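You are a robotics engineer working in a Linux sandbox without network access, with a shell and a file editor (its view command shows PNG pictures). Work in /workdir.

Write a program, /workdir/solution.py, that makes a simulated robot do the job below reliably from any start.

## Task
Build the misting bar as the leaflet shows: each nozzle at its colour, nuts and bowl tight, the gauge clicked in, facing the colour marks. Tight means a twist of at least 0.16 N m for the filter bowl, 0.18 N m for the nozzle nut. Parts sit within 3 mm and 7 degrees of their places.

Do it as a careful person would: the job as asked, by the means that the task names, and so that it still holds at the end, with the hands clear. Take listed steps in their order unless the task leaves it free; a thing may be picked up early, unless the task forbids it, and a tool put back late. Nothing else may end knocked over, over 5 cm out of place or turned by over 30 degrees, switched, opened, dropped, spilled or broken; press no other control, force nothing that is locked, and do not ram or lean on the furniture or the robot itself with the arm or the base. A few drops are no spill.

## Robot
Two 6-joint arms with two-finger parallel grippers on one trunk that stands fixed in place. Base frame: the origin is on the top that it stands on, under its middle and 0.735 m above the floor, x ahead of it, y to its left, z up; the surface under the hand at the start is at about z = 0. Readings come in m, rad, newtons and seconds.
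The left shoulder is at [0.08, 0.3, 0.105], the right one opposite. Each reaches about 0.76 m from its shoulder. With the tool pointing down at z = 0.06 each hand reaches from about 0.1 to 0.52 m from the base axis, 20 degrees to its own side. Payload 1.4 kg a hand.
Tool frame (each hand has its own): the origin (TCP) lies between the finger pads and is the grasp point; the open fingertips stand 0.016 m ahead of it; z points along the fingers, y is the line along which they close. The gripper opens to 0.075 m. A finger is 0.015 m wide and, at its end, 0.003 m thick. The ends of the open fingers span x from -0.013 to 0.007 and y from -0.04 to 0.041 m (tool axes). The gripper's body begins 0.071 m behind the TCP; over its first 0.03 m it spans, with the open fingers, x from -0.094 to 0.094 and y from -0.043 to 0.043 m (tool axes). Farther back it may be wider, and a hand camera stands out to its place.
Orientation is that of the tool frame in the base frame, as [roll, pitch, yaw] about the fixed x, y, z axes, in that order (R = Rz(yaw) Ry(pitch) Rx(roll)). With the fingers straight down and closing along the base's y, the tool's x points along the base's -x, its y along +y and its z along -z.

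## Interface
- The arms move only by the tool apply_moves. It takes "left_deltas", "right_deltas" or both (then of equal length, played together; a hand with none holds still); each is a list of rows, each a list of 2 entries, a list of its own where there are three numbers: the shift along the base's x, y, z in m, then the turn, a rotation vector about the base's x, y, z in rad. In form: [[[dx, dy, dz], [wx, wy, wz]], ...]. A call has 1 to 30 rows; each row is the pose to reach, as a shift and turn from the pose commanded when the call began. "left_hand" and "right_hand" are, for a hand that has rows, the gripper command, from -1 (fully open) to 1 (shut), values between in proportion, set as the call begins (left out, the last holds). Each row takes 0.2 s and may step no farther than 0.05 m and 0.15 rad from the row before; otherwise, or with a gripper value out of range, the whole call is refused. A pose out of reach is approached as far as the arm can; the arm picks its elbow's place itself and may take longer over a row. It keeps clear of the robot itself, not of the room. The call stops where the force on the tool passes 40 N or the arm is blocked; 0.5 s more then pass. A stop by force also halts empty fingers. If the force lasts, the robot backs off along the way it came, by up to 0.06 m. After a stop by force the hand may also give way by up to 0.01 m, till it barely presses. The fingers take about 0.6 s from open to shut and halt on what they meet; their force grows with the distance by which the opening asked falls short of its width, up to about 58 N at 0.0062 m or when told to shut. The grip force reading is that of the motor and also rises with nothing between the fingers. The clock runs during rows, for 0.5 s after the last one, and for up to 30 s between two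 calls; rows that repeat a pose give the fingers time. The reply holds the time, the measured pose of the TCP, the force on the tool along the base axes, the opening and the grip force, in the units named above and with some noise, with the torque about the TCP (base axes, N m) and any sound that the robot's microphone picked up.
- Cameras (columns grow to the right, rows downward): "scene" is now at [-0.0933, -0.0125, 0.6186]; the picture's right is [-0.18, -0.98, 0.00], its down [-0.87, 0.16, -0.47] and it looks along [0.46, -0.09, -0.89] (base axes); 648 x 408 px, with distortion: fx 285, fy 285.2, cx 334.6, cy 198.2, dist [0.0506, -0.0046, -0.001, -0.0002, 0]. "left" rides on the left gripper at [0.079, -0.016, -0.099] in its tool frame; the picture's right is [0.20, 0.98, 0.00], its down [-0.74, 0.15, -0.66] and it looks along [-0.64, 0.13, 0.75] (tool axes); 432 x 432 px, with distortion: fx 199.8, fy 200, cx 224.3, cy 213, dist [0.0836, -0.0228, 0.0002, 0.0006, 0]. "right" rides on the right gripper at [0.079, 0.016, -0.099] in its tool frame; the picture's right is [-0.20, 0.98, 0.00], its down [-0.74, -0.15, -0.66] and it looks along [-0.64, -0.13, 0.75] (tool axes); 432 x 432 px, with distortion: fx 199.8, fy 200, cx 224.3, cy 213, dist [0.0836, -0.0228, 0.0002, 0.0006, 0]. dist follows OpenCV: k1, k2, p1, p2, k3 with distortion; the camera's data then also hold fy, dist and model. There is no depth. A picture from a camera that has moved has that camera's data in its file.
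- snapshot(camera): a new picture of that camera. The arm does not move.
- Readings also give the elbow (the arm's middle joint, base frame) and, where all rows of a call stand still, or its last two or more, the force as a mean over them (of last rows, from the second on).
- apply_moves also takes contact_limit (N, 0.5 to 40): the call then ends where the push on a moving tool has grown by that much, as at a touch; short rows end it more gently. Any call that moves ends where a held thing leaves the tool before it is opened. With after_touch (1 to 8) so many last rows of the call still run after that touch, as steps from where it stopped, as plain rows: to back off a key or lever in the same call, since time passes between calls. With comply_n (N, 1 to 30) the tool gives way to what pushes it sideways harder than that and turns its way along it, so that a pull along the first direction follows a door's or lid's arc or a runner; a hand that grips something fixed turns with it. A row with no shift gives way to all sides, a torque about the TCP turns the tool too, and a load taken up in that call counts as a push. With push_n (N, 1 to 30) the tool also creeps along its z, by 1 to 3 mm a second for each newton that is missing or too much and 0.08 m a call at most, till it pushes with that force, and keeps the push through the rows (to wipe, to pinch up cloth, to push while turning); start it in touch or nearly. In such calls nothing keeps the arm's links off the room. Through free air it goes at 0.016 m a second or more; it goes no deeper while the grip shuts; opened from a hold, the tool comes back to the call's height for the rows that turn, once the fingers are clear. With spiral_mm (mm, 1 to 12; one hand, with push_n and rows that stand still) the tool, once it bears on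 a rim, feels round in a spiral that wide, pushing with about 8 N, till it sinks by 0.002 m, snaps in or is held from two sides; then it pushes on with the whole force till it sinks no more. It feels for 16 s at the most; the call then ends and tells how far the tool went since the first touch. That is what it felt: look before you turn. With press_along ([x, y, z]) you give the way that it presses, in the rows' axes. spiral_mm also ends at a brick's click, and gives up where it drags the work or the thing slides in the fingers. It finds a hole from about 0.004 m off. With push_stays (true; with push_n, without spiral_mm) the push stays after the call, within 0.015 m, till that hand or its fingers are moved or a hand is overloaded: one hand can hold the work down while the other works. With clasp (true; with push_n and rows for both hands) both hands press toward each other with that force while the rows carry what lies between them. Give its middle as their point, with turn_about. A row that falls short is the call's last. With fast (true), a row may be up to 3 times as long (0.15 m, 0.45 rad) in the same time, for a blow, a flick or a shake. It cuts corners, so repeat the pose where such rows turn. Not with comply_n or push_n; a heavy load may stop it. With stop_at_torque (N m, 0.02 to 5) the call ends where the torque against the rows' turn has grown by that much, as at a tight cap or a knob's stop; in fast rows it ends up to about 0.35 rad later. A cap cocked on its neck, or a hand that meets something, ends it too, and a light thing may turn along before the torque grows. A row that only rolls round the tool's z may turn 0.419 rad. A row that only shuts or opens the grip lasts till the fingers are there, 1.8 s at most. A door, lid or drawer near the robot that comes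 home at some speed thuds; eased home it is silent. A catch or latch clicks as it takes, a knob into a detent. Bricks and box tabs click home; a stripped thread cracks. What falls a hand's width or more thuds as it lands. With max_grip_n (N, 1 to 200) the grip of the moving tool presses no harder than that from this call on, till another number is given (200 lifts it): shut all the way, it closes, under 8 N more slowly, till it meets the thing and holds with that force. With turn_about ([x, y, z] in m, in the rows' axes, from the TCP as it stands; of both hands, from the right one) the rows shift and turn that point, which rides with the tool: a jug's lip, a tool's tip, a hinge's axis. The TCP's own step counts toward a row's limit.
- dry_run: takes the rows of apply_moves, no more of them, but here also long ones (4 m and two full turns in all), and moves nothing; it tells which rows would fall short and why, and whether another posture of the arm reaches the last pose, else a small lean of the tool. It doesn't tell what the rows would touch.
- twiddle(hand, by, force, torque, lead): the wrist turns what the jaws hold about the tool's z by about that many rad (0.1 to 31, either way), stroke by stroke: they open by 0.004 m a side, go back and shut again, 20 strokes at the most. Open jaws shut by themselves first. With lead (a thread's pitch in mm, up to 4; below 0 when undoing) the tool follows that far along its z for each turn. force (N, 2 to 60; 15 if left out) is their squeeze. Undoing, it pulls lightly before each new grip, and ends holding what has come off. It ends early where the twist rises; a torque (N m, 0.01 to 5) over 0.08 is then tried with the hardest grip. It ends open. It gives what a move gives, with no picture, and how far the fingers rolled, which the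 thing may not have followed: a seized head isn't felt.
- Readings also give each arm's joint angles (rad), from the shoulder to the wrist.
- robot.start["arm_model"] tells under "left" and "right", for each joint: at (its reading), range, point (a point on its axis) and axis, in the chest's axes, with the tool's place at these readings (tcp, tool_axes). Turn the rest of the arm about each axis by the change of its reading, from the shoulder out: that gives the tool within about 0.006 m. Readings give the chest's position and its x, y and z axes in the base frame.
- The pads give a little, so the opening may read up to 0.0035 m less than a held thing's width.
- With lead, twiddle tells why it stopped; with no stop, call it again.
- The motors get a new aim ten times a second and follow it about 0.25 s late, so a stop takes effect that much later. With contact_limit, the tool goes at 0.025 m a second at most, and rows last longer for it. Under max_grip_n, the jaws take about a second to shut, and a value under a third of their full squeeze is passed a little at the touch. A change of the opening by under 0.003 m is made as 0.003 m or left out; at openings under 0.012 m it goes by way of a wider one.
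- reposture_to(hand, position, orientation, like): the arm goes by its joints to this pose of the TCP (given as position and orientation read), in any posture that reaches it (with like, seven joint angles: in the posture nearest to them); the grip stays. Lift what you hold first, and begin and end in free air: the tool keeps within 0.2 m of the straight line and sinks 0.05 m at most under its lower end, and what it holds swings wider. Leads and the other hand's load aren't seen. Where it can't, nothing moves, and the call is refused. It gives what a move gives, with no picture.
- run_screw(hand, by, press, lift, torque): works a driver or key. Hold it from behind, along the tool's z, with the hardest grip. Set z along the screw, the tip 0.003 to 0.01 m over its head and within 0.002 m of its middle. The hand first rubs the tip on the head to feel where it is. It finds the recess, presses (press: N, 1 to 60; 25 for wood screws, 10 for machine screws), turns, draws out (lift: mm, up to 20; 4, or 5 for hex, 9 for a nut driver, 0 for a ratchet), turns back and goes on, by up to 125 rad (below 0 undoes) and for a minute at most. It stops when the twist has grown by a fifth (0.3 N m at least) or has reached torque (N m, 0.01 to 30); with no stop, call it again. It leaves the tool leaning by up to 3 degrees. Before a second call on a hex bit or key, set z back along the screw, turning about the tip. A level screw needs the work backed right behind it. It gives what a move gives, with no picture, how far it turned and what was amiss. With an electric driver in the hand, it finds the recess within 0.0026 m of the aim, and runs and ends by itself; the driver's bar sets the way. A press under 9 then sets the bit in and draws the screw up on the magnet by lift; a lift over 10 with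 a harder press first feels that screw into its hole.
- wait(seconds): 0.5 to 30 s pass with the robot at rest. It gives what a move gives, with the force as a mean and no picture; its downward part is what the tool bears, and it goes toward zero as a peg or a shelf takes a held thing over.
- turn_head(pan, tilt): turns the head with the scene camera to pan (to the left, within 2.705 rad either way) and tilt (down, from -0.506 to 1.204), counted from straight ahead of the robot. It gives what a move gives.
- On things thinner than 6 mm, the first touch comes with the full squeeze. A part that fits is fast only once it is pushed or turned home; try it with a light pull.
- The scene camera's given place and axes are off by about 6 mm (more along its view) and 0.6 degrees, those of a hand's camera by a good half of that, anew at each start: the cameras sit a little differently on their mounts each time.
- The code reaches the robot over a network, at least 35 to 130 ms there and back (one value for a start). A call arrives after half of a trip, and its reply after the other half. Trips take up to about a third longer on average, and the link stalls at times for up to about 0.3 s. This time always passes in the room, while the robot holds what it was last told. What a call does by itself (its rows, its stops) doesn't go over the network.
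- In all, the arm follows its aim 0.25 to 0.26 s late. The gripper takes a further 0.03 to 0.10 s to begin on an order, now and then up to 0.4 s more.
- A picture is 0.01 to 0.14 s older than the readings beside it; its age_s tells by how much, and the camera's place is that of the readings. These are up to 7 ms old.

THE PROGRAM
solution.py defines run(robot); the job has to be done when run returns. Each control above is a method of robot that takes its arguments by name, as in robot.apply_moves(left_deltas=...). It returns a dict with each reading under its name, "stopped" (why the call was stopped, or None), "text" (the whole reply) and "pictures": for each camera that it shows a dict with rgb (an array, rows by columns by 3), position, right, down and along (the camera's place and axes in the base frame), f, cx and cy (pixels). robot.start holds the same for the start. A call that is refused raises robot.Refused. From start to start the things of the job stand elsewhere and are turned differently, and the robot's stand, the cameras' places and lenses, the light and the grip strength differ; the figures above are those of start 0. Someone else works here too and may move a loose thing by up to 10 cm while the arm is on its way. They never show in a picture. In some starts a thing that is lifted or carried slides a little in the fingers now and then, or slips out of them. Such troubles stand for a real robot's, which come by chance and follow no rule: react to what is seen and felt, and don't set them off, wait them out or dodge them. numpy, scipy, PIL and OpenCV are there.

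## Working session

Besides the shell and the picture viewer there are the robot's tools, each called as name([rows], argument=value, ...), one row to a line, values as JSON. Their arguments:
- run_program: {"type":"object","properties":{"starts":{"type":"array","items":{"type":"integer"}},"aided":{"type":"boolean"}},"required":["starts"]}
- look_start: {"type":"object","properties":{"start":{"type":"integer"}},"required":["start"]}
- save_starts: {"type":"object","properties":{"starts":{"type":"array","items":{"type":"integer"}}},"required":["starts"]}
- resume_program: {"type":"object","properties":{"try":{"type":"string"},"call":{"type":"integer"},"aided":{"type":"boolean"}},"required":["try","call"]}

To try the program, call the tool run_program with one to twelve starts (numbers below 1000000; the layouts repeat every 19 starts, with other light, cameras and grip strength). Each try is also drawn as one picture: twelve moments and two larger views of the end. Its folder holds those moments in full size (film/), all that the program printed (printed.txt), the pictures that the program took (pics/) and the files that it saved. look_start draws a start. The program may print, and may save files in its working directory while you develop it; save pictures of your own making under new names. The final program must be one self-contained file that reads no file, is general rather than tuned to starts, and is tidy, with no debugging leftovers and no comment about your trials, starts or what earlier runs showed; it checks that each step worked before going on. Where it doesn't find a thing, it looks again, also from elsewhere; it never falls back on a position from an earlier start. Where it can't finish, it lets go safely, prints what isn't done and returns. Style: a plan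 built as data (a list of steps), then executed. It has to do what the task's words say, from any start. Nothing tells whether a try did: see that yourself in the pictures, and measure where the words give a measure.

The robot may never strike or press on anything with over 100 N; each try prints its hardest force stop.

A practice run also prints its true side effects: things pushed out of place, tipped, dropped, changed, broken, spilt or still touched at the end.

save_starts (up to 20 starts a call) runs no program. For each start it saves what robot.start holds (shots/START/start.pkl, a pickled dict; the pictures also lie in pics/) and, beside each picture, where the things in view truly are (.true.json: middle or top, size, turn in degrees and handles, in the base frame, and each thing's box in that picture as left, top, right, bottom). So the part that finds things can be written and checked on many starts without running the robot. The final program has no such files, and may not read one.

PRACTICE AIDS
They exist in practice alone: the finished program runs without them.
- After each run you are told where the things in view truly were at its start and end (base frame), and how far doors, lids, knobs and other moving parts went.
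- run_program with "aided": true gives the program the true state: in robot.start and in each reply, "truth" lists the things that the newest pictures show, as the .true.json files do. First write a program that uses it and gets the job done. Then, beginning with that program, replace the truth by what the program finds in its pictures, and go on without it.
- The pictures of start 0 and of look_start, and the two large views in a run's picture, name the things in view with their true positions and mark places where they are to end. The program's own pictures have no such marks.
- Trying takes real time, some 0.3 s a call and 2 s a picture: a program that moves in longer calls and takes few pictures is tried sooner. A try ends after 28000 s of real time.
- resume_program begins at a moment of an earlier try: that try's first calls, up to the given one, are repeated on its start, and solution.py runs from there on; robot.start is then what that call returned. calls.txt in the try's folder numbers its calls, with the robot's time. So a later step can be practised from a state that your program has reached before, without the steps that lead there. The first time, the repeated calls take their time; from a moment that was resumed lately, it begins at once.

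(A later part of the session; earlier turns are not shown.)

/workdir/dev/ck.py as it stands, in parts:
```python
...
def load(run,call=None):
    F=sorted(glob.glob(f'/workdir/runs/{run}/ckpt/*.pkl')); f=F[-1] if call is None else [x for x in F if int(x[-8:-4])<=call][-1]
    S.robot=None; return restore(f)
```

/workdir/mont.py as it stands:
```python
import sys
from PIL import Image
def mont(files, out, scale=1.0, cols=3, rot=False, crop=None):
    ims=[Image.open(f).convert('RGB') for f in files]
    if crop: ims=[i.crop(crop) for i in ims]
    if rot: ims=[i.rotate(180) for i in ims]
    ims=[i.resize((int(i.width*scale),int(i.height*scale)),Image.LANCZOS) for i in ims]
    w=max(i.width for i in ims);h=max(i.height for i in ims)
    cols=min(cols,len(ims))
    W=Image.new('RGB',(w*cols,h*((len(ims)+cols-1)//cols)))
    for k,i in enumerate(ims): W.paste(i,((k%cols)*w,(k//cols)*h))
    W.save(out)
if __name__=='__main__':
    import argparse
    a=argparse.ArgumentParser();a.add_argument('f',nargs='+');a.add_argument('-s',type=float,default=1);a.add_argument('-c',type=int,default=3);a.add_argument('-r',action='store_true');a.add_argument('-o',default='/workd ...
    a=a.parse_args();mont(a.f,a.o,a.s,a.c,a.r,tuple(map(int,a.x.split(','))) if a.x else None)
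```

```bash
cd /workdir; cat src/m2_vision.py src/m4_rig.py
```

```text
from m1_geometry import *  # dev

# ---------------------------------------------------------------- solid models

PALETTE = {
    "wood": (170, 141, 104), "table": (125, 146, 135), "rack": (140, 110, 80), "hole": (42, 31, 21),
    "plate": (112, 112, 112), "pipe": (175, 175, 177), "bore": (63, 63, 63), "black": (48, 48, 49),
    "pit": (16, 16, 16), "red": (175, 62, 58), "yellow": (195, 162, 44), "green": (62, 135, 76),
    "blue": (60, 102, 178), "orange": (210, 118, 58), "seal": (135, 60, 48), "white": (222, 222, 215),
    "gauze": (92, 88, 82), "mesh": (175, 175, 178), "band": (215, 210, 197), "glass": (142, 152, 156),
    "brass": (125, 85, 20), "finger": (62, 62, 60), "unknown": (128, 128, 128),
}
MATERIAL = {name: i for i, name in enumerate(PALETTE)}
COLOURS = np.array(list(PALETTE.values()), float)


def lathe(profile, at=(0, 0, 0), axis=Z):
    """Round pieces along an axis from rows (start, end, first diameter, last diameter, material), in mm."""
    return [("round", (np.array(at) + axis * a) * MM, axis, (b - a) * MM, d0 * MM / 2, d1 * MM / 2, material)
            for a, b, d0, d1, material in profile]


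def hull(points, material):
    return [("hull", np.array(points) * MM, material)]


def box(x, y, z, material):
    return hull(list(itertools.product(x, y, z)), material)


class Model:
    """A union of convex pieces that can be ray cast, outlined and measured against."""

    def __init__(self, pieces):
        self.pieces = pieces
        self.rounds = [p[1:6] for p in pieces if p[0] == "round"]
        hulls = [p for p in pieces if p[0] == "hull"]
        self.material = np.array([MATERIAL[p[-1]] for p in pieces if p[0] == "round"]
                                 + [MATERIAL[p[-1]] for p in hulls])
        self.frames = [frame_on(r[1]) for r in self.rounds]
        ring = about(Z, np.arange(16) * np.pi / 8)[:, :, 0]
        self.corners = [np.r_[c + r0 * ring @ F.T, c + a * h + r1 * ring @ F.T]
                        for (c, a, h, r0, r1), F in zip(self.rounds, self.frames)]
        self.planes, self.lines = [], []
        for _, points, _ in hulls:
            shape = ConvexHull(points)
            for i, neighbours in enumerate(shape.neighbors):
                for j in neighbours[neighbours > i]:
                    if shape.equations[i, :3] @ shape.equations[j, :3] < 0.999:
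                        a, b = np.intersect1d(shape.simplices[i], shape.simplices[j])
                        self.lines.append((len(self.corners), points[a], points[b]))
            self.planes.append(np.unique(shape.equations.round(9), axis=0))
            self.corners.append(points)
        self.mid = np.array([(P.min(0) + P.max(0)) / 2 for P in self.corners])
        self.span = 1.03 * np.array([norm(P - m, axis=1).max() for P, m in zip(self.corners, self.mid)])
        self.points = np.concatenate(self.corners)
        self.radius = norm(self.points, axis=1).max()
        self.centre = (self.points.min(0) + self.points.max(0)) / 2
        self.girth = norm(self.points - self.centre, axis=1).max()

    def pieces_at(self, pose):
        return [("round", pose(p[1]), pose.R @ p[2], *p[3:]) if p[0] == "round" else ("hull", pose(p[1]), p[2])
                for p in self.pieces]

    def _hit_round(self, k, origin, rays):
        c, a, h, r0, r1 = self.rounds[k]
        w, slope = origin - c, (r1 - r0) / h
        wz, dz = w @ a, rays @ a
        r = r0 + slope * wz
        A, B = 1 - dz * dz * (1 + slope * slope), rays @ w - wz * dz - r * slope * dz
        t = (-B - np.sqrt(B * B - A * (w @ w - wz * wz - r * r))) / A
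        z = wz + t * dz
        t[~((z >= 0) & (z <= h))] = np.inf
        normal = unit(w + t[:, None] * rays - z[:, None] * a) - slope * a
        if not 0 <= wz <= h:
            z_cap, r_cap, sign = (0, r0, -1) if wz < 0 else (h, r1, 1)
            t_cap = (z_cap - wz) / dz
            on_cap = ((w + t_cap[:, None] * rays - z_cap * a) ** 2).sum(1) < r_cap**2
            t[on_cap], normal[on_cap] = t_cap[on_cap], sign * a
        return t, normal

    def _hit_hull(self, k, origin, rays):
        planes = self.planes[k - len(self.rounds)]
        facing = rays @ planes[:, :3].T
        T = -(planes[:, :3] @ origin + planes[:, 3]) / facing
        entry = np.where(facing < 0, T, -np.inf)
        t = entry.max(1)
        t[t > np.where(facing > 0, T, np.inf).min(1)] = np.inf
        return t, planes[entry.argmax(1), :3]

    def cast(self, origin, rays):
        """Distance, piece and normal of what each ray meets first."""
        depth, piece, normal = np.full(len(rays), np.inf), np.full(len(rays), -1), np.zeros((len(rays), 3))
        for k, (v, span) in enumerate(zip(self.mid - origin, self.span)):
            i = np.flatnonzero(rays @ v > np.sqrt(v @ v - span**2)) if v @ v > span**2 else np.arange(len(rays))
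            if len(i):
                with np.errstate(all="ignore"):
                    t, n = (self._hit_round if k < len(self.rounds) else self._hit_hull)(k, origin, rays[i])
                hit = (t > 0) & (t < depth[i])
                depth[i[hit]], piece[i[hit]], normal[i[hit]] = t[hit], k, n[hit]
        return depth, piece, unit(normal)

    def edges(self, origin, gap):
        """Piece, place and tangent of samples on the creases and silhouettes seen from origin."""
        out, lines = [], list(self.lines)
        for k, ((c, a, h, r0, r1), F) in enumerate(zip(self.rounds, self.frames)):
            for z, r in ((0, r0), (h, r1))[int(h < 2e-4):]:
                count = int(2 * np.pi * r / (gap * norm(c - origin))) + 8
                t = np.linspace(0, 2 * np.pi, count, endpoint=False)[:, None]
                out.append((k, c + z * a + r * (np.cos(t) * F[:, 0] + np.sin(t) * F[:, 1]),
                            np.cos(t) * F[:, 1] - np.sin(t) * F[:, 0]))
            w = (origin - c) @ F
            cosine = (r0 + (r1 - r0) / h * w[2]) / max(np.hypot(w[0], w[1]), 1e-9)
            if abs(cosine) < 1 and h > MM:
                for t in np.arctan2(w[1], w[0]) + np.array([-1, 1]) * np.arccos(cosine):
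                    u = np.cos(t) * F[:, 0] + np.sin(t) * F[:, 1]
                    lines.append((k, c + r0 * u, c + h * a + r1 * u))
        for k, a, b in lines:
            length = norm(b - a)
            if length > MM:
                count = min(int(length / (gap * norm((a + b) / 2 - origin)) / (1 + length / 0.15)) + 1, 60)
                t = (np.arange(count)[:, None] + 0.5) / count
                out.append((k, a + t * (b - a), np.tile((b - a) / length, (count, 1))))
        return (np.concatenate([np.full(len(P), k) for k, P, _ in out]),
                np.concatenate([P for _, P, _ in out]), np.concatenate([T for _, _, T in out]))

    def distance(self, points):
        """Signed distance of points from the solid."""
        best = np.full(len(points), 1.0)
        for k, (mid, span) in enumerate(zip(self.mid, self.span)):
            i = np.flatnonzero(((points - mid) ** 2).sum(1) < (span + 0.07) ** 2)
            if k < len(self.rounds):
                c, a, h, r0, r1 = self.rounds[k]
                w = points[i] - c
                z = w @ a
                out = norm(w - z[:, None] * a, axis=1) - (r0 + (r1 - r0) * np.clip(z / h, 0, 1))
                over = abs(z - h / 2) - h / 2
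                d = np.hypot(np.maximum(out, 0), np.maximum(over, 0)) + np.minimum(np.maximum(out, over), 0)
            else:
                planes = self.planes[k - len(self.rounds)]
                d = (points[i] @ planes[:, :3].T + planes[:, 3]).max(1)
            best[i] = np.minimum(best[i], d)
        return best


@dataclass(eq=False)
class Body:
    model: Model
    pose: Pose
    footprint: tuple = None


# ---------------------------------------------------------------- pictures

def shaded(material, normal):
    return COLOURS[material] * (0.72 + 0.28 * normal[..., 2:])


def muted(colour):
    """Colour with its brightness played down, since shade changes that most."""
    return colour - 0.55 * colour.mean(-1, keepdims=True)


def edge_match(low, high, want_low, want_high):
    """Step from low to high along the expected step, and how much it resembles that step (0 to 0.8)."""
    light = np.clip((low + high).sum(-1, keepdims=True) / (want_low + want_high).sum(-1, keepdims=True), 0.55, 1.15)
    step, want = muted(high - low), light * muted(want_high - want_low)
    grey = want.mean(-1, keepdims=True)
    leeway = 0.6 * norm(want - grey, axis=-1, keepdims=True)
    want = want + np.clip(step.mean(-1, keepdims=True) - grey, -leeway, leeway)
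    size = norm(want, axis=-1)
    rise = (step * want).sum(-1) / size
    off = muted(high + low - light * (want_low + want_high)) / 2
    alike = np.exp(-(off**2).sum(-1) / (2 * (18 + 0.3 * size) ** 2))
    return rise, np.clip(rise / size, 0, 0.8) * np.clip(rise / (norm(step, axis=-1) + 3), 0, 1) ** 2 * alike


@dataclass
class Outline:
    """Visible edge samples of a body: its own coordinates, picture normals and the colours on both sides."""
    points: np.ndarray
    normals: np.ndarray
    low: np.ndarray
    high: np.ndarray
    piece: np.ndarray


class View:
    """One picture, white balanced, with its camera's pose and the robot's parts that show in it."""

    def __init__(self, picture, gains=1.0):
        self.image = picture["rgb"].astype(np.float32) * np.float32(gains)
        self.focal = np.array([picture["f"], picture.get("fy", picture["f"])])
        self.centre = np.array([picture["cx"], picture["cy"]])
        self.distortion = np.array(picture.get("dist", np.zeros(5)), float)
        axes = np.array([picture["right"], picture["down"], picture["along"]]).T
        self.pose = Pose(picture["position"], Rotation.from_matrix(axes).as_matrix())
        self.robot = []
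        self.arm = self.links = self.number = None

    def carry(self, pose):
        """Moves the camera, and the hand that it rides on."""
        self.robot[0].pose = pose @ self.pose.inv @ self.robot[0].pose
        self.pose = pose

    def _bend(self, n):
        k1, k2, p1, p2 = self.distortion[:4]
        x, y = n[..., 0], n[..., 1]
        r = np.minimum(x * x + y * y, 3.0)
        g = 1 + k1 * r + k2 * r * r
        return np.stack([x * g + 2 * p1 * x * y + p2 * (r + 2 * x * x),
                         y * g + p1 * (r + 2 * y * y) + 2 * p2 * x * y], -1)

    def pixel(self, points):
        local = (points - self.pose.p) @ self.pose.R
        return self._bend(local[..., :2] / np.maximum(local[..., 2:], 1e-4)) * self.focal + self.centre

    def ray(self, uv):
        seen = (np.asarray(uv, float) - self.centre) / self.focal
        n = seen.copy()
        for _ in range(4):
            n += seen - self._bend(n)
        return unit(np.concatenate([n, np.ones_like(n[..., :1])], -1) @ self.pose.R.T)

    def at_height(self, uv, z):
        ray = self.ray(uv)
        return self.pose.p + ray * ((z - self.pose.p[2]) / np.minimum(ray[..., 2:], -1e-3))

    def inside(self, uv, margin):
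        return (uv > margin).all(-1) & (uv < np.array(self.image.shape[1::-1]) - 1 - margin).all(-1)

    def sample(self, uv):
        uv = uv.astype(np.float32)
        return cv2.remap(self.image, uv[..., 0], uv[..., 1], cv2.INTER_LINEAR, borderMode=cv2.BORDER_REPLICATE)

    def cast(self, bodies, rays):
        """Distance, body, piece, material and normal of what each ray meets; the table lies under all."""
        depth = np.where(rays[:, 2] < -0.05, self.pose.p[2] / np.maximum(-rays[:, 2], 0.05), 9.0)
        material = np.where(depth < 1.2, MATERIAL["table"], MATERIAL["unknown"])
        who, piece, normal = np.full(len(rays), -1), np.full(len(rays), -1), np.tile(Z, (len(rays), 1))
        for j, body in enumerate(bodies):
            v, R = body.pose.p - self.pose.p, body.pose.R
            if v @ v > body.model.radius**2 and not (rays @ v > np.sqrt(v @ v - body.model.radius**2)).any():
                continue
            t, k, n = body.model.cast(-v @ R, rays @ R)
            hit = t < depth
            depth[hit], who[hit], piece[hit], normal[hit] = t[hit], j, k[hit], n[hit] @ R.T
            material[hit] = body.model.material[k[hit]]
        return depth, who, piece, material, normal

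    def outline(self, body, world, gap=3.0):
        piece, points, tangents = body.model.edges(body.pose.inv(self.pose.p), gap / self.focal[0])
        keep = self.inside(self.pixel(body.pose(points)), 5)
        piece, points, tangents = piece[keep], points[keep], tangents[keep]
        place = body.pose(points)
        uv = self.pixel(place)
        normals = unit(self.pixel(place + 1e-4 * tangents @ body.pose.R.T) - uv) @ [[0, 1], [-1, 0]]
        bodies = [body] + [b for b in world + self.robot if b is not body]
        rays = self.ray(np.concatenate([uv + e * normals for e in (-0.15, 0.15, -1.2, 1.2)]))
        depth, who, hit, material, N = (x.reshape(4, len(uv), *x.shape[1:]) for x in self.cast(bodies, rays))
        far = norm(place - self.pose.p, axis=1)
        slack = 0.004 + 0.01 * far
        own = ((who[:2] == 0) & (hit[:2] == piece) & (abs(depth[:2] - far) < slack)).any(0)
        sharp = (material[0] != material[1]) | ((N[0] * N[1]).sum(1) < 0.5)
        low, high = shaded(material[2], N[2]), shaded(material[3], N[3])
        foreign = (material == MATERIAL["unknown"]) | (material == MATERIAL["finger"]) & (who != 0)
        keep = (own & sharp & (depth[:2].min(0) > far - slack) & (material[:2] == material[2:]).all(0)
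                & (norm(low - high, axis=1) > 22) & ~foreign.any(0))
        return Outline(points[keep], normals[keep], low[keep], high[keep], piece[keep])

    def seek(self, body, outline, reach):
        """Where the picture shows each edge sample within reach pixels, and how surely."""
        if not len(outline.points):
            return np.zeros((0, 2)), np.zeros(0)
        uv, n = self.pixel(body.pose(outline.points)), outline.normals
        steps = np.arange(-reach - 2, reach + 2.01, 0.5)
        line, across = uv[:, None] + steps[:, None] * n[:, None], n[:, None] @ [[0, 1], [-1, 0]]
        profile = (self.sample(line) + self.sample(line + across) + self.sample(line - across)) / 3
        rise, score = edge_match(profile[:, :-4], profile[:, 4:], outline.low[:, None], outline.high[:, None])
        steps = steps[2:-2]
        peak = np.zeros(rise.shape, bool)
        peak[:, 2:-2] = (rise[:, 2:-2] >= rise[:, 1:-3]) & (rise[:, 2:-2] >= rise[:, 3:-1])
        score = score * peak * np.exp(-0.7 * (steps / reach) ** 2)
        row, i = np.arange(len(uv)), np.clip(score.argmax(1), 2, len(steps) - 3)
        before, top, after = rise[row, i - 2], rise[row, i], rise[row, i + 2]
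        at = steps[i] + np.clip(0.5 * (after - before) / np.maximum(2 * top - before - after, 1e-3), -0.5, 0.5)
        return uv + at[:, None] * n, np.clip(score[row, i] / 0.3, 0, 1) * np.clip(top / 15, 0, 1)

    def best_shift(self, body, world, reach):
        """The shift in pixels that lays the body's outline best on the picture, and the outline's middle."""
        o = self.outline(body, world)
        if len(o.points) < 10:
            return np.zeros(2), self.centre
        contrast = norm(muted(o.high - o.low), axis=1) * (0.3 + 0.7 * (np.arange(len(o.points)) * 0.618 % 1))
        i = np.argsort(-contrast)[:300]
        uv, n = self.pixel(body.pose(o.points[i])), o.normals[i]
        steps = np.arange(-reach, reach + 1, 2)
        shifts = np.stack(np.meshgrid(steps, steps), -1).reshape(-1, 1, 2)
        score = edge_match(self.sample(shifts + uv - 2 * n), self.sample(shifts + uv + 2 * n), o.low[i], o.high[i])[1]
        score = score.mean(1) * np.exp(-0.1 * (shifts[:, 0] ** 2).sum(1) / reach**2)
        return shifts[score.argmax(), 0], uv.mean(0)


# ---------------------------------------------------------------- fitting models to pictures

@dataclass
class Fit:
    """Share of the outline that the pictures bear out, its sample count and the pose's information matrix."""
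    quality: float
    count: int
    information: np.ndarray


def stiffness(sigmas, R=np.eye(3)):
    """Information matrix of a pose with these standard deviations of shift and turn along the axes R."""
    T = np.kron(np.eye(2), R)
    return T @ np.diag(np.array(sigmas, float) ** -2) @ T.T


def fit_body(body, views, world, prior, reaches=(4, 3, 2, 2), anchor=None, gap=2.0):
    """Moves the body until its outline lies on the edges in the views; prior ties it to the anchor pose."""
    anchor = anchor or body.pose
    for reach in reaches:
        outlines = [view.outline(body, world, gap) for view in views]
        found = [view.seek(body, o, reach) for view, o in zip(views, outlines)]
        sure = np.concatenate([w for _, w in found])
        for step in range(4):
            miss, J = [], []
            for view, o, (seen, _) in zip(views, outlines, found):
                place = body.pose(o.points)
                uv = view.pixel(place)
                slope = np.stack([((view.pixel(place + 1e-5 * e) - uv) * o.normals).sum(1) for e in (X, Y, Z)], 1)
                miss.append(((seen - uv) * o.normals).sum(1))
                J.append(np.c_[slope, np.cross(place - body.pose.p, slope)] / 1e-5)
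            miss, J = np.concatenate(miss), np.concatenate(J)
            scale = max(reach / (3 + step), 0.5)
            weight = sure / (1 + (miss / scale) ** 2) ** 2 / (2 * scale) ** 2
            information = J.T @ (J * weight[:, None])
            pull = J.T @ (weight * miss) + prior @ anchor.minus(body.pose)
            body.pose = body.pose.nudged(np.linalg.solve(information + prior, pull))
    return Fit((sure * (abs(miss) < 1)).sum() / max(len(miss), 1), len(miss), information)


def fit_camera(view, body, world, search=0, sigmas=(0.008,) * 3 + (0.05,) * 3):
    """Moves the view's camera until the body's outline lies on the picture."""
    if search:
        shift, middle = view.best_shift(body, world, search)
        view.carry(view.pose.turned(turn_onto(view.ray(middle + shift), view.ray(middle)), view.pose.p))
    lever = np.eye(6)
    lever[:3, 3:] = np.cross(np.eye(3), view.pose.p - body.pose.p).T
    copy = Body(body.model, body.pose)
    fit = fit_body(copy, [view], [b for b in world if b is not body], lever.T @ stiffness(sigmas) @ lever,
                   (12, 8, 6, 4, 3, 2) if search else (4, 3, 2), gap=3.0)
    view.carry(body.pose @ copy.pose.inv @ view.pose)
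    back = np.linalg.inv(lever)
    return Fit(fit.quality, fit.count, back.T @ fit.information @ back)
from m3_models import *  # dev

# ---------------------------------------------------------------- calibration of an arm

def gravity_load(hand, q):
    """Rough torque of the arm's own weight on each joint."""
    tool, links = chain(hand, q)
    outward = unit(links[0] - shoulder(hand))
    reach = np.stack([(p * outward).sum(-1) for p in links + [links[3] + 0.06 * tool.axis]], -1)
    load = np.zeros(q.shape)
    for j in range(3):
        load[..., j + 1] = (reach[..., j + 1:] - reach[..., j:j + 1]) @ np.array([12.0, 7.1, 6.2, 5.9])[j:]
    return load


class Rig:
    """What lies between an arm's joint readings and the truth, learnt from its own pictures."""

    ZERO, BASE, MOUNT, FINGERS, FLEX = slice(0, 6), slice(6, 9), slice(9, 15), slice(15, 18), slice(18, 24)
    USUAL = np.r_[np.zeros(18), np.array([0, 0.06, 0.16, 0.26, 0, 0]) * DEG]
    SIGMA = np.r_[0.02, 0.02, 0.02, 0.05, 0.05, 0.05, [0.015] * 3, [0.0035] * 3, [0.005] * 3, [0.001] * 3,
                  np.array([1e-3, 0.03, 0.1, 0.12, 1e-3, 1e-3]) * DEG]
    BLUR = np.diag(np.r_[[0.3 * MM] * 3, [0.08 * DEG] * 3] ** 2)

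    def __init__(self, hand, mount):
        self.hand, self.mount = hand, mount
        self.x = self.USUAL.copy()

    def _flange(self, q, x):
        return forward(self.hand, q + x[self.ZERO] + x[self.FLEX] * gravity_load(self.hand, q)).shifted(x[self.BASE])

    def camera(self, q, x=None):
        x = self.x if x is None else x
        return self._flange(q, x) @ self.mount.nudged(x[self.MOUNT])

    def tool(self, q):
        return self._flange(q, self.x) @ Pose(self.x[self.FINGERS])

    def joints(self, pose):
        """The joint readings at which the tool truly has this pose."""
        x = self.x
        q = inverse(self.hand, (pose @ Pose(-x[self.FINGERS])).shifted(-x[self.BASE])) - x[self.ZERO]
        return q - x[self.FLEX] * gravity_load(self.hand, np.nan_to_num(q))

    def slopes(self, q, point):
        """How a point in the tool's frame moves with each joint."""
        places = self.tool(q + 1e-5 * np.vstack([np.zeros(6), np.eye(6)]))(point)
        return (places[1:] - places[0]).T / 1e-5

    def swung(self, q, point, height):
        """The joint angles after the shoulder alone has taken a point of the tool to this height."""
        for _ in range(3):
            q = q + SHOULDER * (height - self.tool(q)(point)[2]) / self.slopes(q, point)[2, 1]
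        return q

    def solve(self, sightings, fingers):
        """sightings: (joints, camera pose, information); fingers: (tool origin in the camera's axes, information).
        Returns by how many standard deviations each sighting is missed."""
        def root(information, blur):
            return np.linalg.cholesky(np.linalg.inv(np.linalg.inv(information + 1e2 * np.eye(len(blur))) + blur)).T

        q = np.array([s[0] for s in sightings])
        roots = [root(s[2], self.BLUR) for s in sightings] + [root(f[1], np.eye(3) * MM**2) for f in fingers]
        seen = Pose([s[1].p for s in sightings], np.array([s[1].R for s in sightings]))

        def misses(x):
            tool = self.mount.nudged(x[self.MOUNT]).inv(x[self.FINGERS])
            return [r @ d for r, d in zip(roots, [*self.camera(q, x).minus(seen), *(tool - f[0] for f in fingers)])]

        for step in range(6):
            now = misses(self.x)
            weight = np.concatenate([np.full(len(m), 1 / (1 + m @ m / 16) if step else 1.0) for m in now])
            miss = np.concatenate(now)
            J = np.stack([np.concatenate(misses(self.x + 1e-6 * e)) - miss for e in np.eye(len(self.x))], 1) / 1e-6
            information = J.T @ (J * weight[:, None]) + np.diag(self.SIGMA**-2)
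            self.x = self.x - np.linalg.solve(information, J.T @ (weight * miss) + (self.x - self.USUAL) / self.SIGMA**2)
        return np.array([norm(m) for m in misses(self.x)[:len(sightings)]])
```

```bash
cd /workdir; cat src/m5_find.py src/devtrace.py dev/harness.py dev/cfg.json dev/ed.py dev/ck.py
```

```text
from m4_rig import *  # dev
from devtrace import *  # dev

# ---------------------------------------------------------------- the lie of the land

class Terrain:
    """Height map of some bodies, for resting parts on them and for keeping the hands clear of them."""

    CELL, CORNER, SHAPE = 2 * MM, np.array([-0.25, -0.95]), (520, 950)
    MARGINS = np.array([0, 2, 4, 8, 14, 24]) * MM

    def __init__(self, bodies, walls=(), floor=0.0):
        self.walls = walls
        self.height = np.full(self.SHAPE, floor, np.float32)
        for body in bodies:
            cells, tops = self._patch(body)
            self.height[cells] = np.maximum(self.height[cells], tops)
        self.core = cv2.erode(self.height, np.ones((3, 3), np.uint8))
        self._grown = None

    def _cell(self, points):
        return np.clip(np.rint((points[..., :2] - self.CORNER) / self.CELL).astype(int), 0, np.array(self.SHAPE) - 1)

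    def _patch(self, body):
        points = body.pose(body.model.points)
        known = body.footprint
        if known is None or known[0].shape != points.shape or abs(known[0] - points).max() > 0.5 * MM:
            low, high = self._cell(points.min(0)), self._cell(points.max(0)) + 1
            grid = np.stack(np.meshgrid(*map(np.arange, low, high), indexing="ij"), -1)
            ground = np.c_[grid.reshape(-1, 2) * self.CELL + self.CORNER, np.zeros(grid.size // 2)]
            sky = points.mean(0) + 100 * Z
            rays = unit(ground - sky)
            depth = body.model.cast(body.pose.inv(sky), rays @ body.pose.R)[0]
            tops = np.maximum(sky[2] + np.minimum(depth, 200) * rays[:, 2], 0).reshape(grid.shape[:2])
            body.footprint = points, tuple(map(slice, low, high)), tops
        return body.footprint[1:]

    def under(self, points):
        cell = self._cell(points)
        return self.core[cell[..., 0], cell[..., 1]]

    def settled(self, model, pose):
        """The pose raised or lowered until the model touches the ground."""
        points = pose(model.points)
        return pose.shifted(Z * (self.under(points) - points[:, 2]).max())

    def clearance(self, points):
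        """How far each point is from the nearest thing, up to the widest margin; negative inside it."""
        if self._grown is None:
            sizes = 2 * np.rint(self.MARGINS / self.CELL).astype(int) + 1
            self._grown = np.stack([cv2.dilate(self.height, cv2.getStructuringElement(cv2.MORPH_ELLIPSE, (n, n)))
                                    for n in map(int, sizes)], -1)
        cell = self._cell(points)
        above = points[..., 2:].astype(np.float32) - self._grown[cell[..., 0], cell[..., 1]]
        return np.minimum(above, self.MARGINS.astype(np.float32)).max(-1)


# ---------------------------------------------------------------- finding parts by their colours and shapes

# Log brightness, log red/green and log blue/green of each material, then their spreads.
LOOKS = {
    "wood": (4.95, 0.175, -0.27, 0.27, 0.04, 0.05), "table": (4.95, -0.14, -0.07, 0.3, 0.05, 0.04),
    "stain": (4.8, -0.05, -0.16, 0.25, 0.07, 0.07), "rack": (4.55, 0.235, -0.28, 0.4, 0.05, 0.07),
    "hole": (3.8, 0.2, -0.22, 0.45, 0.09, 0.1), "plate": (4.75, 0, 0, 0.4, 0.05, 0.05),
    "pipe": (5.05, 0, 0, 0.3, 0.04, 0.04), "bore": (4.3, 0, 0, 0.45, 0.06, 0.06),
    "black": (3.9, 0.02, 0, 0.38, 0.07, 0.07), "pit": (3.4, 0.04, -0.03, 0.5, 0.13, 0.13),
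    "red": (4.5, 0.88, -0.07, 0.3, 0.22, 0.1), "yellow": (4.75, 0.18, -1.1, 0.25, 0.07, 0.27),
    "green": (4.5, -0.62, -0.48, 0.3, 0.16, 0.13), "blue": (4.65, -0.45, 0.53, 0.3, 0.13, 0.12),
    "orange": (4.75, 0.56, -0.57, 0.3, 0.1, 0.16), "seal": (4.35, 0.65, -0.18, 0.3, 0.17, 0.09),
    "white": (5.3, 0.025, -0.04, 0.24, 0.035, 0.045), "gauze": (4.5, 0.05, -0.06, 0.32, 0.05, 0.06),
    "mesh": (5.0, 0.015, -0.025, 0.33, 0.04, 0.055), "band": (5.0, 0.035, -0.075, 0.3, 0.04, 0.05),
    "glass": (4.95, -0.06, 0.02, 0.25, 0.045, 0.055), "brass": (4.25, 0.33, -0.95, 0.35, 0.1, 0.27),
}
STRAY = np.float32(1.0)


class Patch:
    """A sampled part of a picture, with the evidence that each material gives against what is known to be there."""

    def __init__(self, view, world, centre, half, stride):
        self.view, self.stride = view, stride
        steps = [c + stride * np.arange(-int(h / stride), int(h / stride) + 1) for c, h in zip(centre, half)]
        self.uv = np.stack(np.meshgrid(*steps), -1)
        self.shape = self.uv.shape[:2]
        self.rays = view.ray(self.uv.reshape(-1, 2))
        colour = np.log(sum(view.sample(self.uv + stride * np.array(e)) for e in
                            itertools.product((-0.25, 0.25), repeat=2)) / 4 + 12)
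        self.features = np.stack([colour.mean(-1), colour[..., 0] - colour[..., 1], colour[..., 2] - colour[..., 1]], -1)
        depth, _, _, material, _ = view.cast(world + view.robot, self.rays)
        self.depth, material = depth.reshape(self.shape), material.reshape(self.shape)
        blur = np.ones((2 * int(np.ceil(2.5 / stride)) + 1,) * 2, np.uint8)
        self._density = {}
        self.known = np.zeros(self.shape, np.float32)
        self.seen = view.inside(self.uv, 0)
        for m in np.unique(material):
            name, near = list(PALETTE)[m], cv2.dilate((material == m).astype(np.uint8), blur) > 0
            if name in ("unknown", "finger"):
                self.seen &= ~near
            else:
                for look in {"table": ("table", "stain"), "rack": ("rack", "wood")}.get(name, (name,)):
                    self.known = np.maximum(self.known, near * self.density(look))

    def density(self, name):
        if name not in self._density:
            mean, spread = np.float32(LOOKS[name][:3]), np.float32(LOOKS[name][3:])
            off = (((self.features - mean) / spread) ** 2).sum(-1)
            self._density[name] = (1 + off / 8) ** -5.5 / spread.prod()
        return self._density[name]

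    def evidence(self, m):
        """From -1, where the picture shows what was known already, to 1, where it shows this material instead."""
        ratio = (self.density(list(PALETTE)[m]) + STRAY) / (self.known + STRAY)
        return np.clip(np.log(ratio) / 2.5, -1, 1) * self.seen

    def paint(self, model, pose):
        """The model's material at each sample where it would show, else -1."""
        depth, piece, _ = model.cast(pose.inv(self.view.pose.p), self.rays @ pose.R)
        shows = depth.reshape(self.shape) < self.depth + 3 * MM
        return np.where(shows, model.material[piece].reshape(self.shape), -1)

    def match(self, model, pose):
        """Best summed evidence for the model near this pose, and the pose shifted there."""
        paint = self.paint(model, pose)
        rows, columns = np.nonzero(paint >= 0)
        if len(rows) < 4:
            return -np.inf, pose
        cut = paint[rows.min():rows.max() + 1, columns.min():columns.max() + 1]
        total = sum(cv2.matchTemplate(self.evidence(m), np.float32(cut == m), cv2.TM_CCORR) for m in np.unique(cut[cut >= 0]))
        row, column = np.unravel_index(total.argmax(), total.shape)
        middle = pose(model.centre)
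        uv = self.view.pixel(middle) + self.stride * np.array([column - columns.min(), row - rows.min()])
        return total.max(), pose.shifted(self.view.at_height(uv, middle[2]) - middle)

    def verdict(self, model, pose):
        """Summed evidence, the samples that show the model, and the share of its surroundings that look as expected."""
        paint = self.paint(model, pose)
        shows = (paint >= 0) & self.seen
        total = sum(self.evidence(m)[paint == m].sum() for m in np.unique(paint[shows]))
        grown = [cv2.dilate(np.uint8(paint >= 0), np.ones((n, n), np.uint8)) > 0 for n in (5, 11)]
        around = grown[1] & ~grown[0] & self.seen
        return total, shows.sum(), (self.known[around] > 3 * STRAY).mean() if around.any() else 1.0


@dataclass(eq=False)
class Part(Body):
    """A part of the kit. seat: its pose in the bar's frame once it is fitted. perch: a pose in which it is propped."""
    kind: Kind = None
    sure: float = 0.0
    seat: Pose = None
    perch: Pose = None

    @property
    def middle(self):
        return self.pose(self.model.centre)

    @property
    def tip(self):
        return angle_between(self.pose.axis, Z)


def patch_around(view, world, middle, radius, samples=15):
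    half = radius * view.focal[0] / max((middle - view.pose.p) @ view.pose.R[:, 2], 0.05)
    return Patch(view, world, view.pixel(middle), (half, half), max(half / samples, 1.0))


def exposure(view, part, world):
    """Share of the part that the view shows unhidden."""
    points = part.pose(part.model.points[::5])
    ahead = (points - view.pose.p) @ view.pose.R[:, 2] > 0.04
    depth = view.cast([b for b in world if b is not part] + view.robot, unit(points - view.pose.p))[0]
    return (ahead & view.inside(view.pixel(points), 4) & (depth > norm(points - view.pose.p, axis=1) - 6 * MM)).mean()


def judge(part, views, world):
    """Evidence for the part in square millimetres, its mean per sample, and how ordinary its surroundings look."""
    others = [b for b in world if b is not part]
    area = total = count = 0
    ordinary = []
    for view in views:
        patch = patch_around(view, others, part.middle, 1.5 * part.model.girth)
        evidence, shown, around = patch.verdict(part.model, part.pose)
        area += evidence * (patch.stride * norm(part.middle - view.pose.p) / view.focal[0] / MM) ** 2
        total, count = total + evidence, count + shown
        ordinary.append(around)
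    return area / len(views), total / max(count, 8), np.mean(ordinary)


class Finder:
    """Tells which loose part lies at a place and how, given the ground that it may rest on."""

    def __init__(self, ground, board):
        self.ground, self.board = ground, board

    def sockets(self, kind):
        """Where the foot of such a part is when it stands in one of its holes on the board."""
        return self.board.pose((np.reshape(kind.sockets, (-1, 3)) - kind.sunk * Z) * MM)

    def rest_of(self, part):
        """The nearest pose in which the part could be at rest, and how firmly to believe in it."""
        pose = part.pose
        if part.perch:
            return part.perch, (0.002, 0.002, 0.002, 0.06, 0.06, 0.5)
        if part.tip < 12 * DEG:
            upright = pose.turned(turn_onto(pose.axis, Z), part.middle)
            for place in self.sockets(part.kind):
                if norm((place - upright.p)[:2]) < 6 * MM:
                    return Pose(place, upright.R), (0.002, 0.002, 0.001, 0.06, 0.06, 0.5)
            if part.tip < 5 * DEG:
                return self.ground.settled(part.model, upright), (0.004, 0.004, 0.001, 0.03, 0.03, 0.5)
        return self.ground.settled(part.model, pose), (0.004, 0.004, 0.0015, 0.12, 0.12, 0.3)

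    def refine(self, part, views, world, reaches=((6, 4), (3, 2), (2,))):
        for reach in reaches:
            anchor, sigmas = self.rest_of(part)
            fit = fit_body(part, views, world, stiffness(sigmas), reach, anchor)
        return fit

    def guesses(self, kind, patch, middle):
        """For each way of resting, the best matching poses of this kind around a point seen in the patch."""
        view, centre = patch.view, kind.model.centre

        def match(R, socket):
            if socket is not None:
                return patch.match(kind.model, Pose(socket, R))
            place = middle
            for _ in range(2):
                pose = self.ground.settled(kind.model, Pose(place - R @ centre, R))
                place = view.at_height(view.pixel(middle), pose(centre)[2])
            return patch.match(kind.model, pose.shifted(place - pose(centre)))

        rests = [(about(Y, tip * DEG), None) for tip in kind.rests] + [(about(X, 68 * DEG), None)] * (not kind.round)
        for socket in self.sockets(kind):
            if norm(view.at_height(view.pixel(middle), socket[2] + centre[2]) - socket - centre) < 0.02:
                rests.append((np.eye(3), socket))
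        for rest, socket in rests:
            if kind.round and abs(rest[2, 2]) > 0.99:
                yield match(rest, socket)
                continue
            step = 30 * DEG
            best = max((match(about(Z, yaw) @ rest, socket) for yaw in np.arange(12) * step), key=lambda m: m[0])
            for step in (step / 2, step / 4):
                best = max([best] + [match(about(Z, yaw) @ best[1].R, socket) for yaw in (-step, step)], key=lambda m: m[0])
            yield best

    def follow_up(self, part, view, world, reach=0.012):
        """Finds a known part again near where it was. Returns how sure that is."""
        score, pose = patch_around(view, world, part.middle, part.model.girth + reach, 40).match(part.model, part.pose)
        if score > 3 and not part.perch:
            part.pose = pose
        self.appraise(part, [view], world)
        return part.sure

    def appraise(self, part, views, world):
        """Fits the part to the views that show it. Returns its worth, and sets how sure it is."""
        usable = [view for view in views if exposure(view, part, world) > 0.65]
        part.sure = 0.0
        if not usable:
            return 0.0
        fit = self.refine(part, usable, world)
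        area, mean, ordinary = judge(part, usable, world)
        part.sure = min(fit.quality / (0.42 if len(usable) > 1 else 0.52), mean / 0.35, ordinary / 0.55)
        log("   app", part.kind.name, mm(part.middle), round(part.tip / DEG), len(usable), np.round([area, mean, ordinary, fit.quality], 2)) if S.verbose else 0  # dev
        return max(area, 0) * fit.quality

    def identify(self, kinds, middle, views, world, reach=0.008):
        """The part of one of these kinds that best explains the views near a point, or None."""
        patch = patch_around(views[0], world, middle, 1.5 * max(k.model.girth for k in kinds) + reach, 24)
        guesses = sorted(((score, kind, pose) for kind in kinds for score, pose in self.guesses(kind, patch, middle)),
                         key=lambda g: -g[0])
        parts = [Part(kind.model, pose, kind=kind) for score, kind, pose in guesses[:6] if score > max(0.55 * guesses[0][0], 3)]
        worths = [self.appraise(part, views, world) * (part.sure > 0.7) for part in parts]
        return parts[np.argmax(worths)] if any(worths) else None

    def blobs(self, kinds, view, world):
        """Places where the view shows something new in the colours of these kinds, with the kinds that may be there."""
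        size = np.array(view.image.shape[1::-1])
        patch = Patch(view, world, size / 2, size / 2 - 2, 2.0)
        place = view.pose.p + patch.rays.reshape(*patch.shape, 3) * patch.depth[..., None]
        within = (patch.depth < 0.8) & (place[..., 0] > -0.12) & (place[..., 0] < 0.7) & (abs(place[..., 1]) < 0.8)
        groups = {}
        for kind in kinds:
            groups.setdefault(kind.shade, []).append(kind)
        found = []
        for shade, group in groups.items():
            new = np.uint8(within & (np.max([patch.evidence(MATERIAL[name]) for name in shade], 0) > 0.6))
            count, labels, stats, centres = cv2.connectedComponentsWithStats(
                cv2.morphologyEx(new, cv2.MORPH_OPEN, np.ones((2, 2), np.uint8)))
            for i in range(1, count):
                uv = patch.uv[0, 0] + patch.stride * (centres[i] - 0.5)
                depth = np.median(patch.depth[labels == i])
                area = stats[i, cv2.CC_STAT_AREA] * (patch.stride * depth / view.focal[0] / MM) ** 2
                if 50 < area < 9000:
                    found.append((area, view.pose.p + view.ray(uv) * (depth - 15 * MM), group))
        return [f[1:] for f in sorted(found, key=lambda f: -f[0])]
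# development only: logging, overlays, truth comparison
import pickle,time,os,sys,copy
from m2_vision import *
np.set_printoptions(precision=3,suppress=True,linewidth=220)
class S: tiles=[]; views=[]; truth={}; clock=0; f=None; t0=time.time(); page=0; offset=np.zeros(3); calls=0; on=False; verbose=False
def log(*a):
    if not S.on: return
    if S.f is None: S.f=open('log.txt','w')
    print(f'[{S.calls} {S.clock:.0f}s c{time.process_time():.0f}]',*a,file=S.f,flush=True)
def mm(x): return (np.asarray(x)*1e3).round(1)
def draw(v,items,crop,size):
    im=np.clip(v.image,0,255).astype(np.uint8); x,y,r=[int(round(a)) for a in crop]; x=min(max(x,0),im.shape[1]-1); y=min(max(y,0),im.shape[0]-1)
    im=cv2.copyMakeBorder(im,r,r,r,r,0)[y:y+2*r,x:x+2*r]; o=np.array([x-r,y-r]); scale=size/(2*r); im=cv2.resize(im,(size,size),interpolation=cv2.INTER_CUBIC)
    for uv,c in items:
        for u in uv: cv2.circle(im,tuple(int(x) for x in np.round(np.clip(((u-o+.5)*scale-.5),-9e3,9e3)*8)),5,c,-1,cv2.LINE_AA,3)
    return im
def shot(v,bodies,label,centre=None,radius=.04,size=256):
    if not S.on: return
    crop=(216,216,216) if centre is None else (*v.pixel(centre),min(radius*v.focal[0]/max((centre-v.pose.p)@v.pose.axis,.05),216))
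    im=draw(v,[(v.pixel(b.pose(v.outline(b,list(bodies),3.).points)),c) for b,c in zip(bodies,[(255,0,255)]+[(0,255,255)]*20)],crop,size)[::-1,::-1].copy()
    for col,w in (((0,0,0),3),((255,255,0),1)): cv2.putText(im,f'{S.calls} {label}',(3,13),0,.42,col,w,cv2.LINE_AA)
    os.makedirs('tiles',exist_ok=True); cv2.imwrite(f'tiles/{S.page:04d}_{S.calls:04d}_{label.split()[0]}.jpg',im[:,:,::-1],[1,92]); S.page+=1
def keep(v):
    if not S.on: return
    os.makedirs('views',exist_ok=True); w=copy.copy(v); w.arm=None; w.hand=v.arm.hand; w.width=v.arm.width; w.image=None; w.raw=S.raw; w.gains=(v.image.sum((0,1))/S.raw.sum((0,1),dtype=np.float64)); w.truth=dict(S.seen); w.x=v.arm.rig.x.copy(); w.mount=v.arm.rig.mount
    w.state=[(p.kind.name,p.pose,p.seat) for p in S.bench.parts]; w.bar=S.bench.bar.pose; w.board=S.bench.board.pose; w.held=(v.arm.part.kind.name,v.arm.in_hand) if v.arm.part else None; w.offset=S.offset
    pickle.dump(w,open(f'views/{S.calls:04d}.pkl','wb'))
NAME={'thimble strainer':'strainer','nozzle nut':'nut','filter screen':'screen','filter bowl':'bowl','pressure gauge':'gauge'}
RED=[(376,-8),(376,-58),(326,-58),(326,42),(376,42),(376,-58),(326,242),(376,-108),(376,-8),(376,-108),(376,-108),(376,-108),(376,-8),(376,192),(376,-8),(376,42),(376,-58),(376,-108),(376,-108)]
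def to_true(): return Pose(np.r_[RED[int(os.getcwd().split('start')[-1].split('_')[0])%19],0]*1e-3)@S.bench.board.pose.inv
def compare(tag,part,pose=None):
    if not S.on: return
    pose=to_true()@(pose or part.pose); m=pose(part.model.centre); T=[t for t in list(S.seen.values())+list(S.truth.values()) if NAME.get(t['name'],t['name'].replace('mist ',''))==part.kind.name]
    t=min(T,key=lambda t:norm(np.array(t['centre'])-m)+(0 if t in S.seen.values() else .03)) if T else None
    log(tag,part.kind.name,mm(m),'tip %.0f'%(angle_between(pose.axis,Z)/DEG),*(('| err',mm(m-t['centre']),'tilt',t['tilt'],'yaw',t['yaw'],'true',mm(t['centre'])) if t else ()))
class Spy:
    def __init__(s,robot):
        S.robot=s; s.robot=robot; s.start=robot.start; s.Refused=robot.Refused; S.on=True; S.seen={}; s.take(robot.start)
    def take(s,r):
        S.clock=r.get('clock',S.clock)
        if r.get('pictures'):
            S.raw=list(r['pictures'].values())[0]['rgb']; T=r.get('truth') or []
            S.seen={i:t for i,t in enumerate(T)}
            for t in T: S.truth[t['name'],round(t['centre'][0],2),round(t['centre'][1],2)]=t
    def __getattr__(s,n):
        def f(**k):
            r=getattr(s.robot,n)(**k); S.calls+=1; s.take(r); S.last=r
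            extra=[l for l in r.get('text','').split('\n') if 'reach' in l or l and l.split(':')[0] not in r and not l.startswith(('left_','right_'))]
            if r.get('stopped') or (extra and n!='snapshot'): log('  <'+n+'>',r.get('stopped'),' / '.join(extra)[:400])
            return r
        return f
S.rec=[]
def record(arm):
    if S.on: S.rec.append((S.calls,arm.hand,arm.aim.copy(),arm.q.copy(),arm.force,arm.moment,arm.width))
def _ids():
    import m8_bench as B
    D={'kind '+k.name:k for k in B.KIT}; D.update({'model '+k.name:k.model for k in B.KIT}); D['robot']=S.robot; return D
def checkpoint(job,step):
    if not S.on: return
    log('=====',step.name); ids={id(v):k for k,v in _ids().items()}; b=job.bench; keep=b._terrain,b.finder; b._terrain=None,None; b.finder=None
    class P(pickle.Pickler):
        def persistent_id(s,o): return ids.get(id(o))
    os.makedirs('ckpt',exist_ok=True); P(open(f'ckpt/{S.calls:04d}.pkl','wb')).dump((job,S.truth,S.calls)); b._terrain,b.finder=keep
    pickle.dump(S.rec,open('rec.pkl','wb'))
def restore(path):
    ids=_ids()
    class U(pickle.Unpickler):
        def persistent_load(s,k): return ids[k]
    job,S.truth,S.calls=U(open(path,'rb')).load(); S.bench=job.bench; job.bench.move_bar(job.bench.bar.pose); return job
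import os; os.environ['OMP_NUM_THREADS']='1'; os.environ['OPENBLAS_NUM_THREADS']='1'
import sys; sys.path.insert(0,'/workdir/src')
from mb_job import *
import traceback,json
def run(robot):
    cv2.setNumThreads(1); spy=Spy(robot); cfg=json.load(open('/workdir/dev/cfg.json')); n=os.getcwd().split('start')[-1].split('_')[0]
    try:
        if cfg.get('resume'):
            job=restore('/workdir/runs/'+cfg['resume'])
        else:
            job=Job(spy); job.survey(); job.plan=make_plan(job.bench.marks)
        only=cfg.get('only',{}).get(n)
        if only:
            full=getattr(job,'full',job.plan); job.full=full; job.plan=[full[i] for i in only]
        job.work()
        log('undone',[s.name for s in job.plan if not job.done(s)])
    except Exception:
        log(traceback.format_exc()); print(traceback.format_exc()[-200:])
    pickle.dump(S.rec,open('rec.pkl','wb'))
{"only":{"0":[14,5,9,13],"7":[0,1,2,6],"1":[14,2,6],"4":[0,1],"6":[2,6,10],"2":[2,3,4,5,8]}}
def sub(f,a,b,n=1):
    import glob
    f=glob.glob(f'/workdir/src/{f}*.py')[0]; s=open(f).read(); assert a in s,(f,a); open(f,'w').write(s.replace(a,b,n))
# load a checkpoint offline
import os; os.environ['OMP_NUM_THREADS']='1'
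import sys,glob,time,types; sys.path.insert(0,'/workdir/src')
from mb_job import *
def load(run,call=None):
    F=sorted(glob.glob(f'/workdir/runs/{run}/ckpt/*.pkl')); f=F[-1] if call is None else [x for x in F if int(x[-8:-4])<=call][-1]
    S.robot=None; return restore(f)
```

```bash
cd /workdir; cp -r src old/src_ctx5; python3 - <<'E'
import pickle,json,glob
s=pickle.load(open('shots/0/start.pkl','rb')); print(list(s.keys())); print(s.get('text','')[:1500])
T=json.load(open(glob.glob('shots/0/pics/*scene.true.json')[0]))
T=T if isinstance(T,list) else T.get('things',T)
for t in T:
    if t['name'] in('pressure gauge','filter bowl'): print(t)
E
cat dev/p1.py; cat dev/mock3.py; python3 mont.py pics/v2.png pics/v.png -c 1 -s 0.6 2>&1 | tail -1
```

```text
['stopped', 'text', 'clock', 'left_position', 'left_orientation', 'left_wrist_force', 'left_moment', 'left_width', 'left_finger_force', 'left_joint angles', 'left_elbow', 'right_position', 'right_orientation', 'right_wrist_force', 'right_moment', 'right_width', 'right_finger_force', 'right_joint angles', 'right_elbow', 'chest position', 'chest axes', 'head pan, tilt', 'pictures', 'arm_model']
clock: 0.0
left_position: [0.3973, 0.2936, 0.1133]
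left_orientation: [-3.128, -0.011, -3.135]
left_wrist_force: [0.0, -0.4, -0.6]
left_moment: [-0.01, -0.05, 0.01]
left_width: 0.075
left_finger_force: 0.0
left_joint angles: [0.01, 0.436, 0.0, 1.339, 1.375, 1.557, 0.016]
left_elbow: [0.1921, 0.299, 0.344]
right_position: [0.3989, -0.2933, 0.1212]
right_orientation: [3.128, -0.019, 3.136]
right_wrist_force: [-0.6, -0.7, -0.6]
right_moment: [0.03, 0.01, 0.0]
right_width: 0.075
right_finger_force: 0.1
right_joint angles: [0.01, 0.454, 0.0, 1.283, 1.422, 1.557, 0.016]
right_elbow: [0.196, -0.2991, 0.3421]
chest position: [-0.0001, -0.0001, 0.1051]
chest axes: [[1.0, 0.0, 0.0], [0.0, 1.0, 0.0], [0.0, 0.0, 1.0]]
head pan, tilt: [-0.185, 1.087]
{'name': 'filter bowl', 'centre': [0.397, 0.304, 0.033], 'size': [0.049, 0.049, 0.06], 'yaw': 38.0, 'tilt': 93, 'foot_top_z': [-0.004, 0.069], 'box': [161, 142, 196, 171]}
{'name': 'pressure gauge', 'centre': [0.465, 0.25, 0.047], 'size': [0.042, 0.02, 0.065], 'yaw': -65.0, 'tilt': 0, 'foot_top_z': [0.014, 0.079], 'box': [187, 116, 209, 136]}
# offline plan test on true layouts (random yaws for lying parts)
import os; os.environ['OMP_NUM_THREADS']='1'
import sys,glob,json,pickle,time,types; sys.path.insert(0,'/workdir/src')
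from mb_job import *
KINDS={k.name:k for k in KIT}
def make(s,seed):
    rng=np.random.default_rng(seed); rob=types.SimpleNamespace(start=pickle.load(open(f'/workdir/shots/{s}/start.pkl','rb')))
    arms=[Arm(rob,h) for h in SIDE]; b=Bench(rob,arms); b.floor=0; b.lay_out(Body(bar_model(),Pose(np.r_[RED[s],0]*MM)),MARKS); T={}
    for f in glob.glob(f'/workdir/shots/{s}/pics/*.true.json'):
        for t in json.load(open(f))['things']: T[t['name'],tuple(t['centre'])]=t
    for t in T.values():
        k=KINDS.get(NAME.get(t['name'],t['name'].replace('mist ','')))
        if not k: continue
        R=about(Z,rng.uniform(0,7))@about(Y,(-1 if k is GAUGE else 1)*t['tilt']*DEG); p=Pose(np.array(t['centre'])-R@k.model.centre,R); part=Part(k.model,p,kind=k); part.pose=b.finder.rest_of(part)[0]; b.parts.append(part)
    return b,Planner(arms)
if __name__=='__main__':
  for s in map(int,sys.argv[1].split(',')):
    b,pl=make(s,int(sys.argv[2])+s); out=[]; t0=time.time()
    for st in make_plan(MARKS):
        P=[p for p in b.parts if p.kind is st.kind and not p.seat]; goal=st.station(b); txt=st.kind.name[:3]+':'
        if P:
            part=min(P,key=lambda p:norm(p.middle-goal.pose.p))
            for n in range(6):
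                leg=None
                for lee in (0,1):
                    leg=leg or pl.first_leg(st.kind,Station(part.pose),goal,b.waystations(part),b.terrain(part),(),lee)
                if not leg: txt+='FAIL'; break
                arm,g,tool,to=leg; G=grasps_of(st.kind); txt+=f"{arm.hand[0].upper()}{G.tilt[g]/DEG:.0f}"+(f"[{S.total:.1f}]" if n==0 and S.total>2.5 else '')
                arm.part=part; arm.in_hand=G.tool[g].inv; arm.width=G.width[g]
                if pl.put_pose(arm,to,b.terrain(part)) is None: txt+='NOPUT'
                arm.part=None; part.pose=to.pose
                if to is goal: break
                txt+='>'+('h' if to.hole else 'l' if part.tip>.5 else 's')+'>'
        else: part=Part(st.kind.model,goal.pose,kind=st.kind); b.parts.append(part); txt+='?'
        if st.torque:
            k=pl.stroke(st.kind,b.bar.pose(st.seat.p),b.terrain(part)); txt+='/'+(f"{k[0].hand[0].upper()}{5*len(k[2].p)}t{angle_between(k[2].axis[0],-Z)/DEG:.0f}" if k else 'NOSTROKE')
        part.seat=st.seat; b.move_bar(b.bar.pose); out.append(txt)
    print(s,' '.join(out),f'{time.time()-t0:.0f}s',flush=True)
# kinematic crash test with true layout and vision stubbed
import sys; sys.path.insert(0,'/workdir/dev'); from p1 import *
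exec(open('/workdir/dev/mock.py').read().split('n=int(sys.argv')[0].replace('from kin import *','from kin import pose,Rot,ik,rv,lg,margin'))
import mb_job as J, ma_hands as H, m8_bench as B
n=int(sys.argv[1]); d=f'/tmp/mock_start{n}'; os.makedirs(d,exist_ok=True); os.chdir(d)
json.dump({'only':{str(n):list(map(int,sys.argv[2].split(',')))}} if len(sys.argv)>2 else {},open('/tmp/cfg.json','w'))
def survey(s):
    b,_=make(n,0); s.bench.lay_out(b.bar,MARKS); s.bench.parts=b.parts; s.bench.floor=0
J.Job.survey=survey
of=H.fit_body
def fb(body,*a,**k): p=body.pose; f=of(body,*a,**k); body.pose=p; f.quality=.9; return f
H.fit_body=B.fit_body=fb; import m5_find; m5_find.fit_body=fb
B.judge=lambda *a:(1,1,1); B.Bench.discover=lambda *a:[]
def fu(s,part,*a): part.sure=2; return 2
B.Finder.follow_up=fu; B.Bench.calibrate=lambda *a,**k:None
og=Arm.grip; op=H.Handler.pick
def pick(s,arm,part,tool,width,*a,**k): arm.want=width; return op(s,arm,part,tool,width,*a,**k)
H.Handler.pick=pick; Arm.grip=lambda s,w,*a,**k:og(s,max(w,getattr(s,'want',0)),*a,**k)
Arm.LAG=Arm.LAG*1e-3; Arm.PLAY=Arm.PLAY*0
src=open('/workdir/solution.py').read().replace('/workdir/dev/cfg.json','/tmp/cfg.json'); g={}; exec(src,g); g['run'](Mock(n)); print('mock ok')
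```

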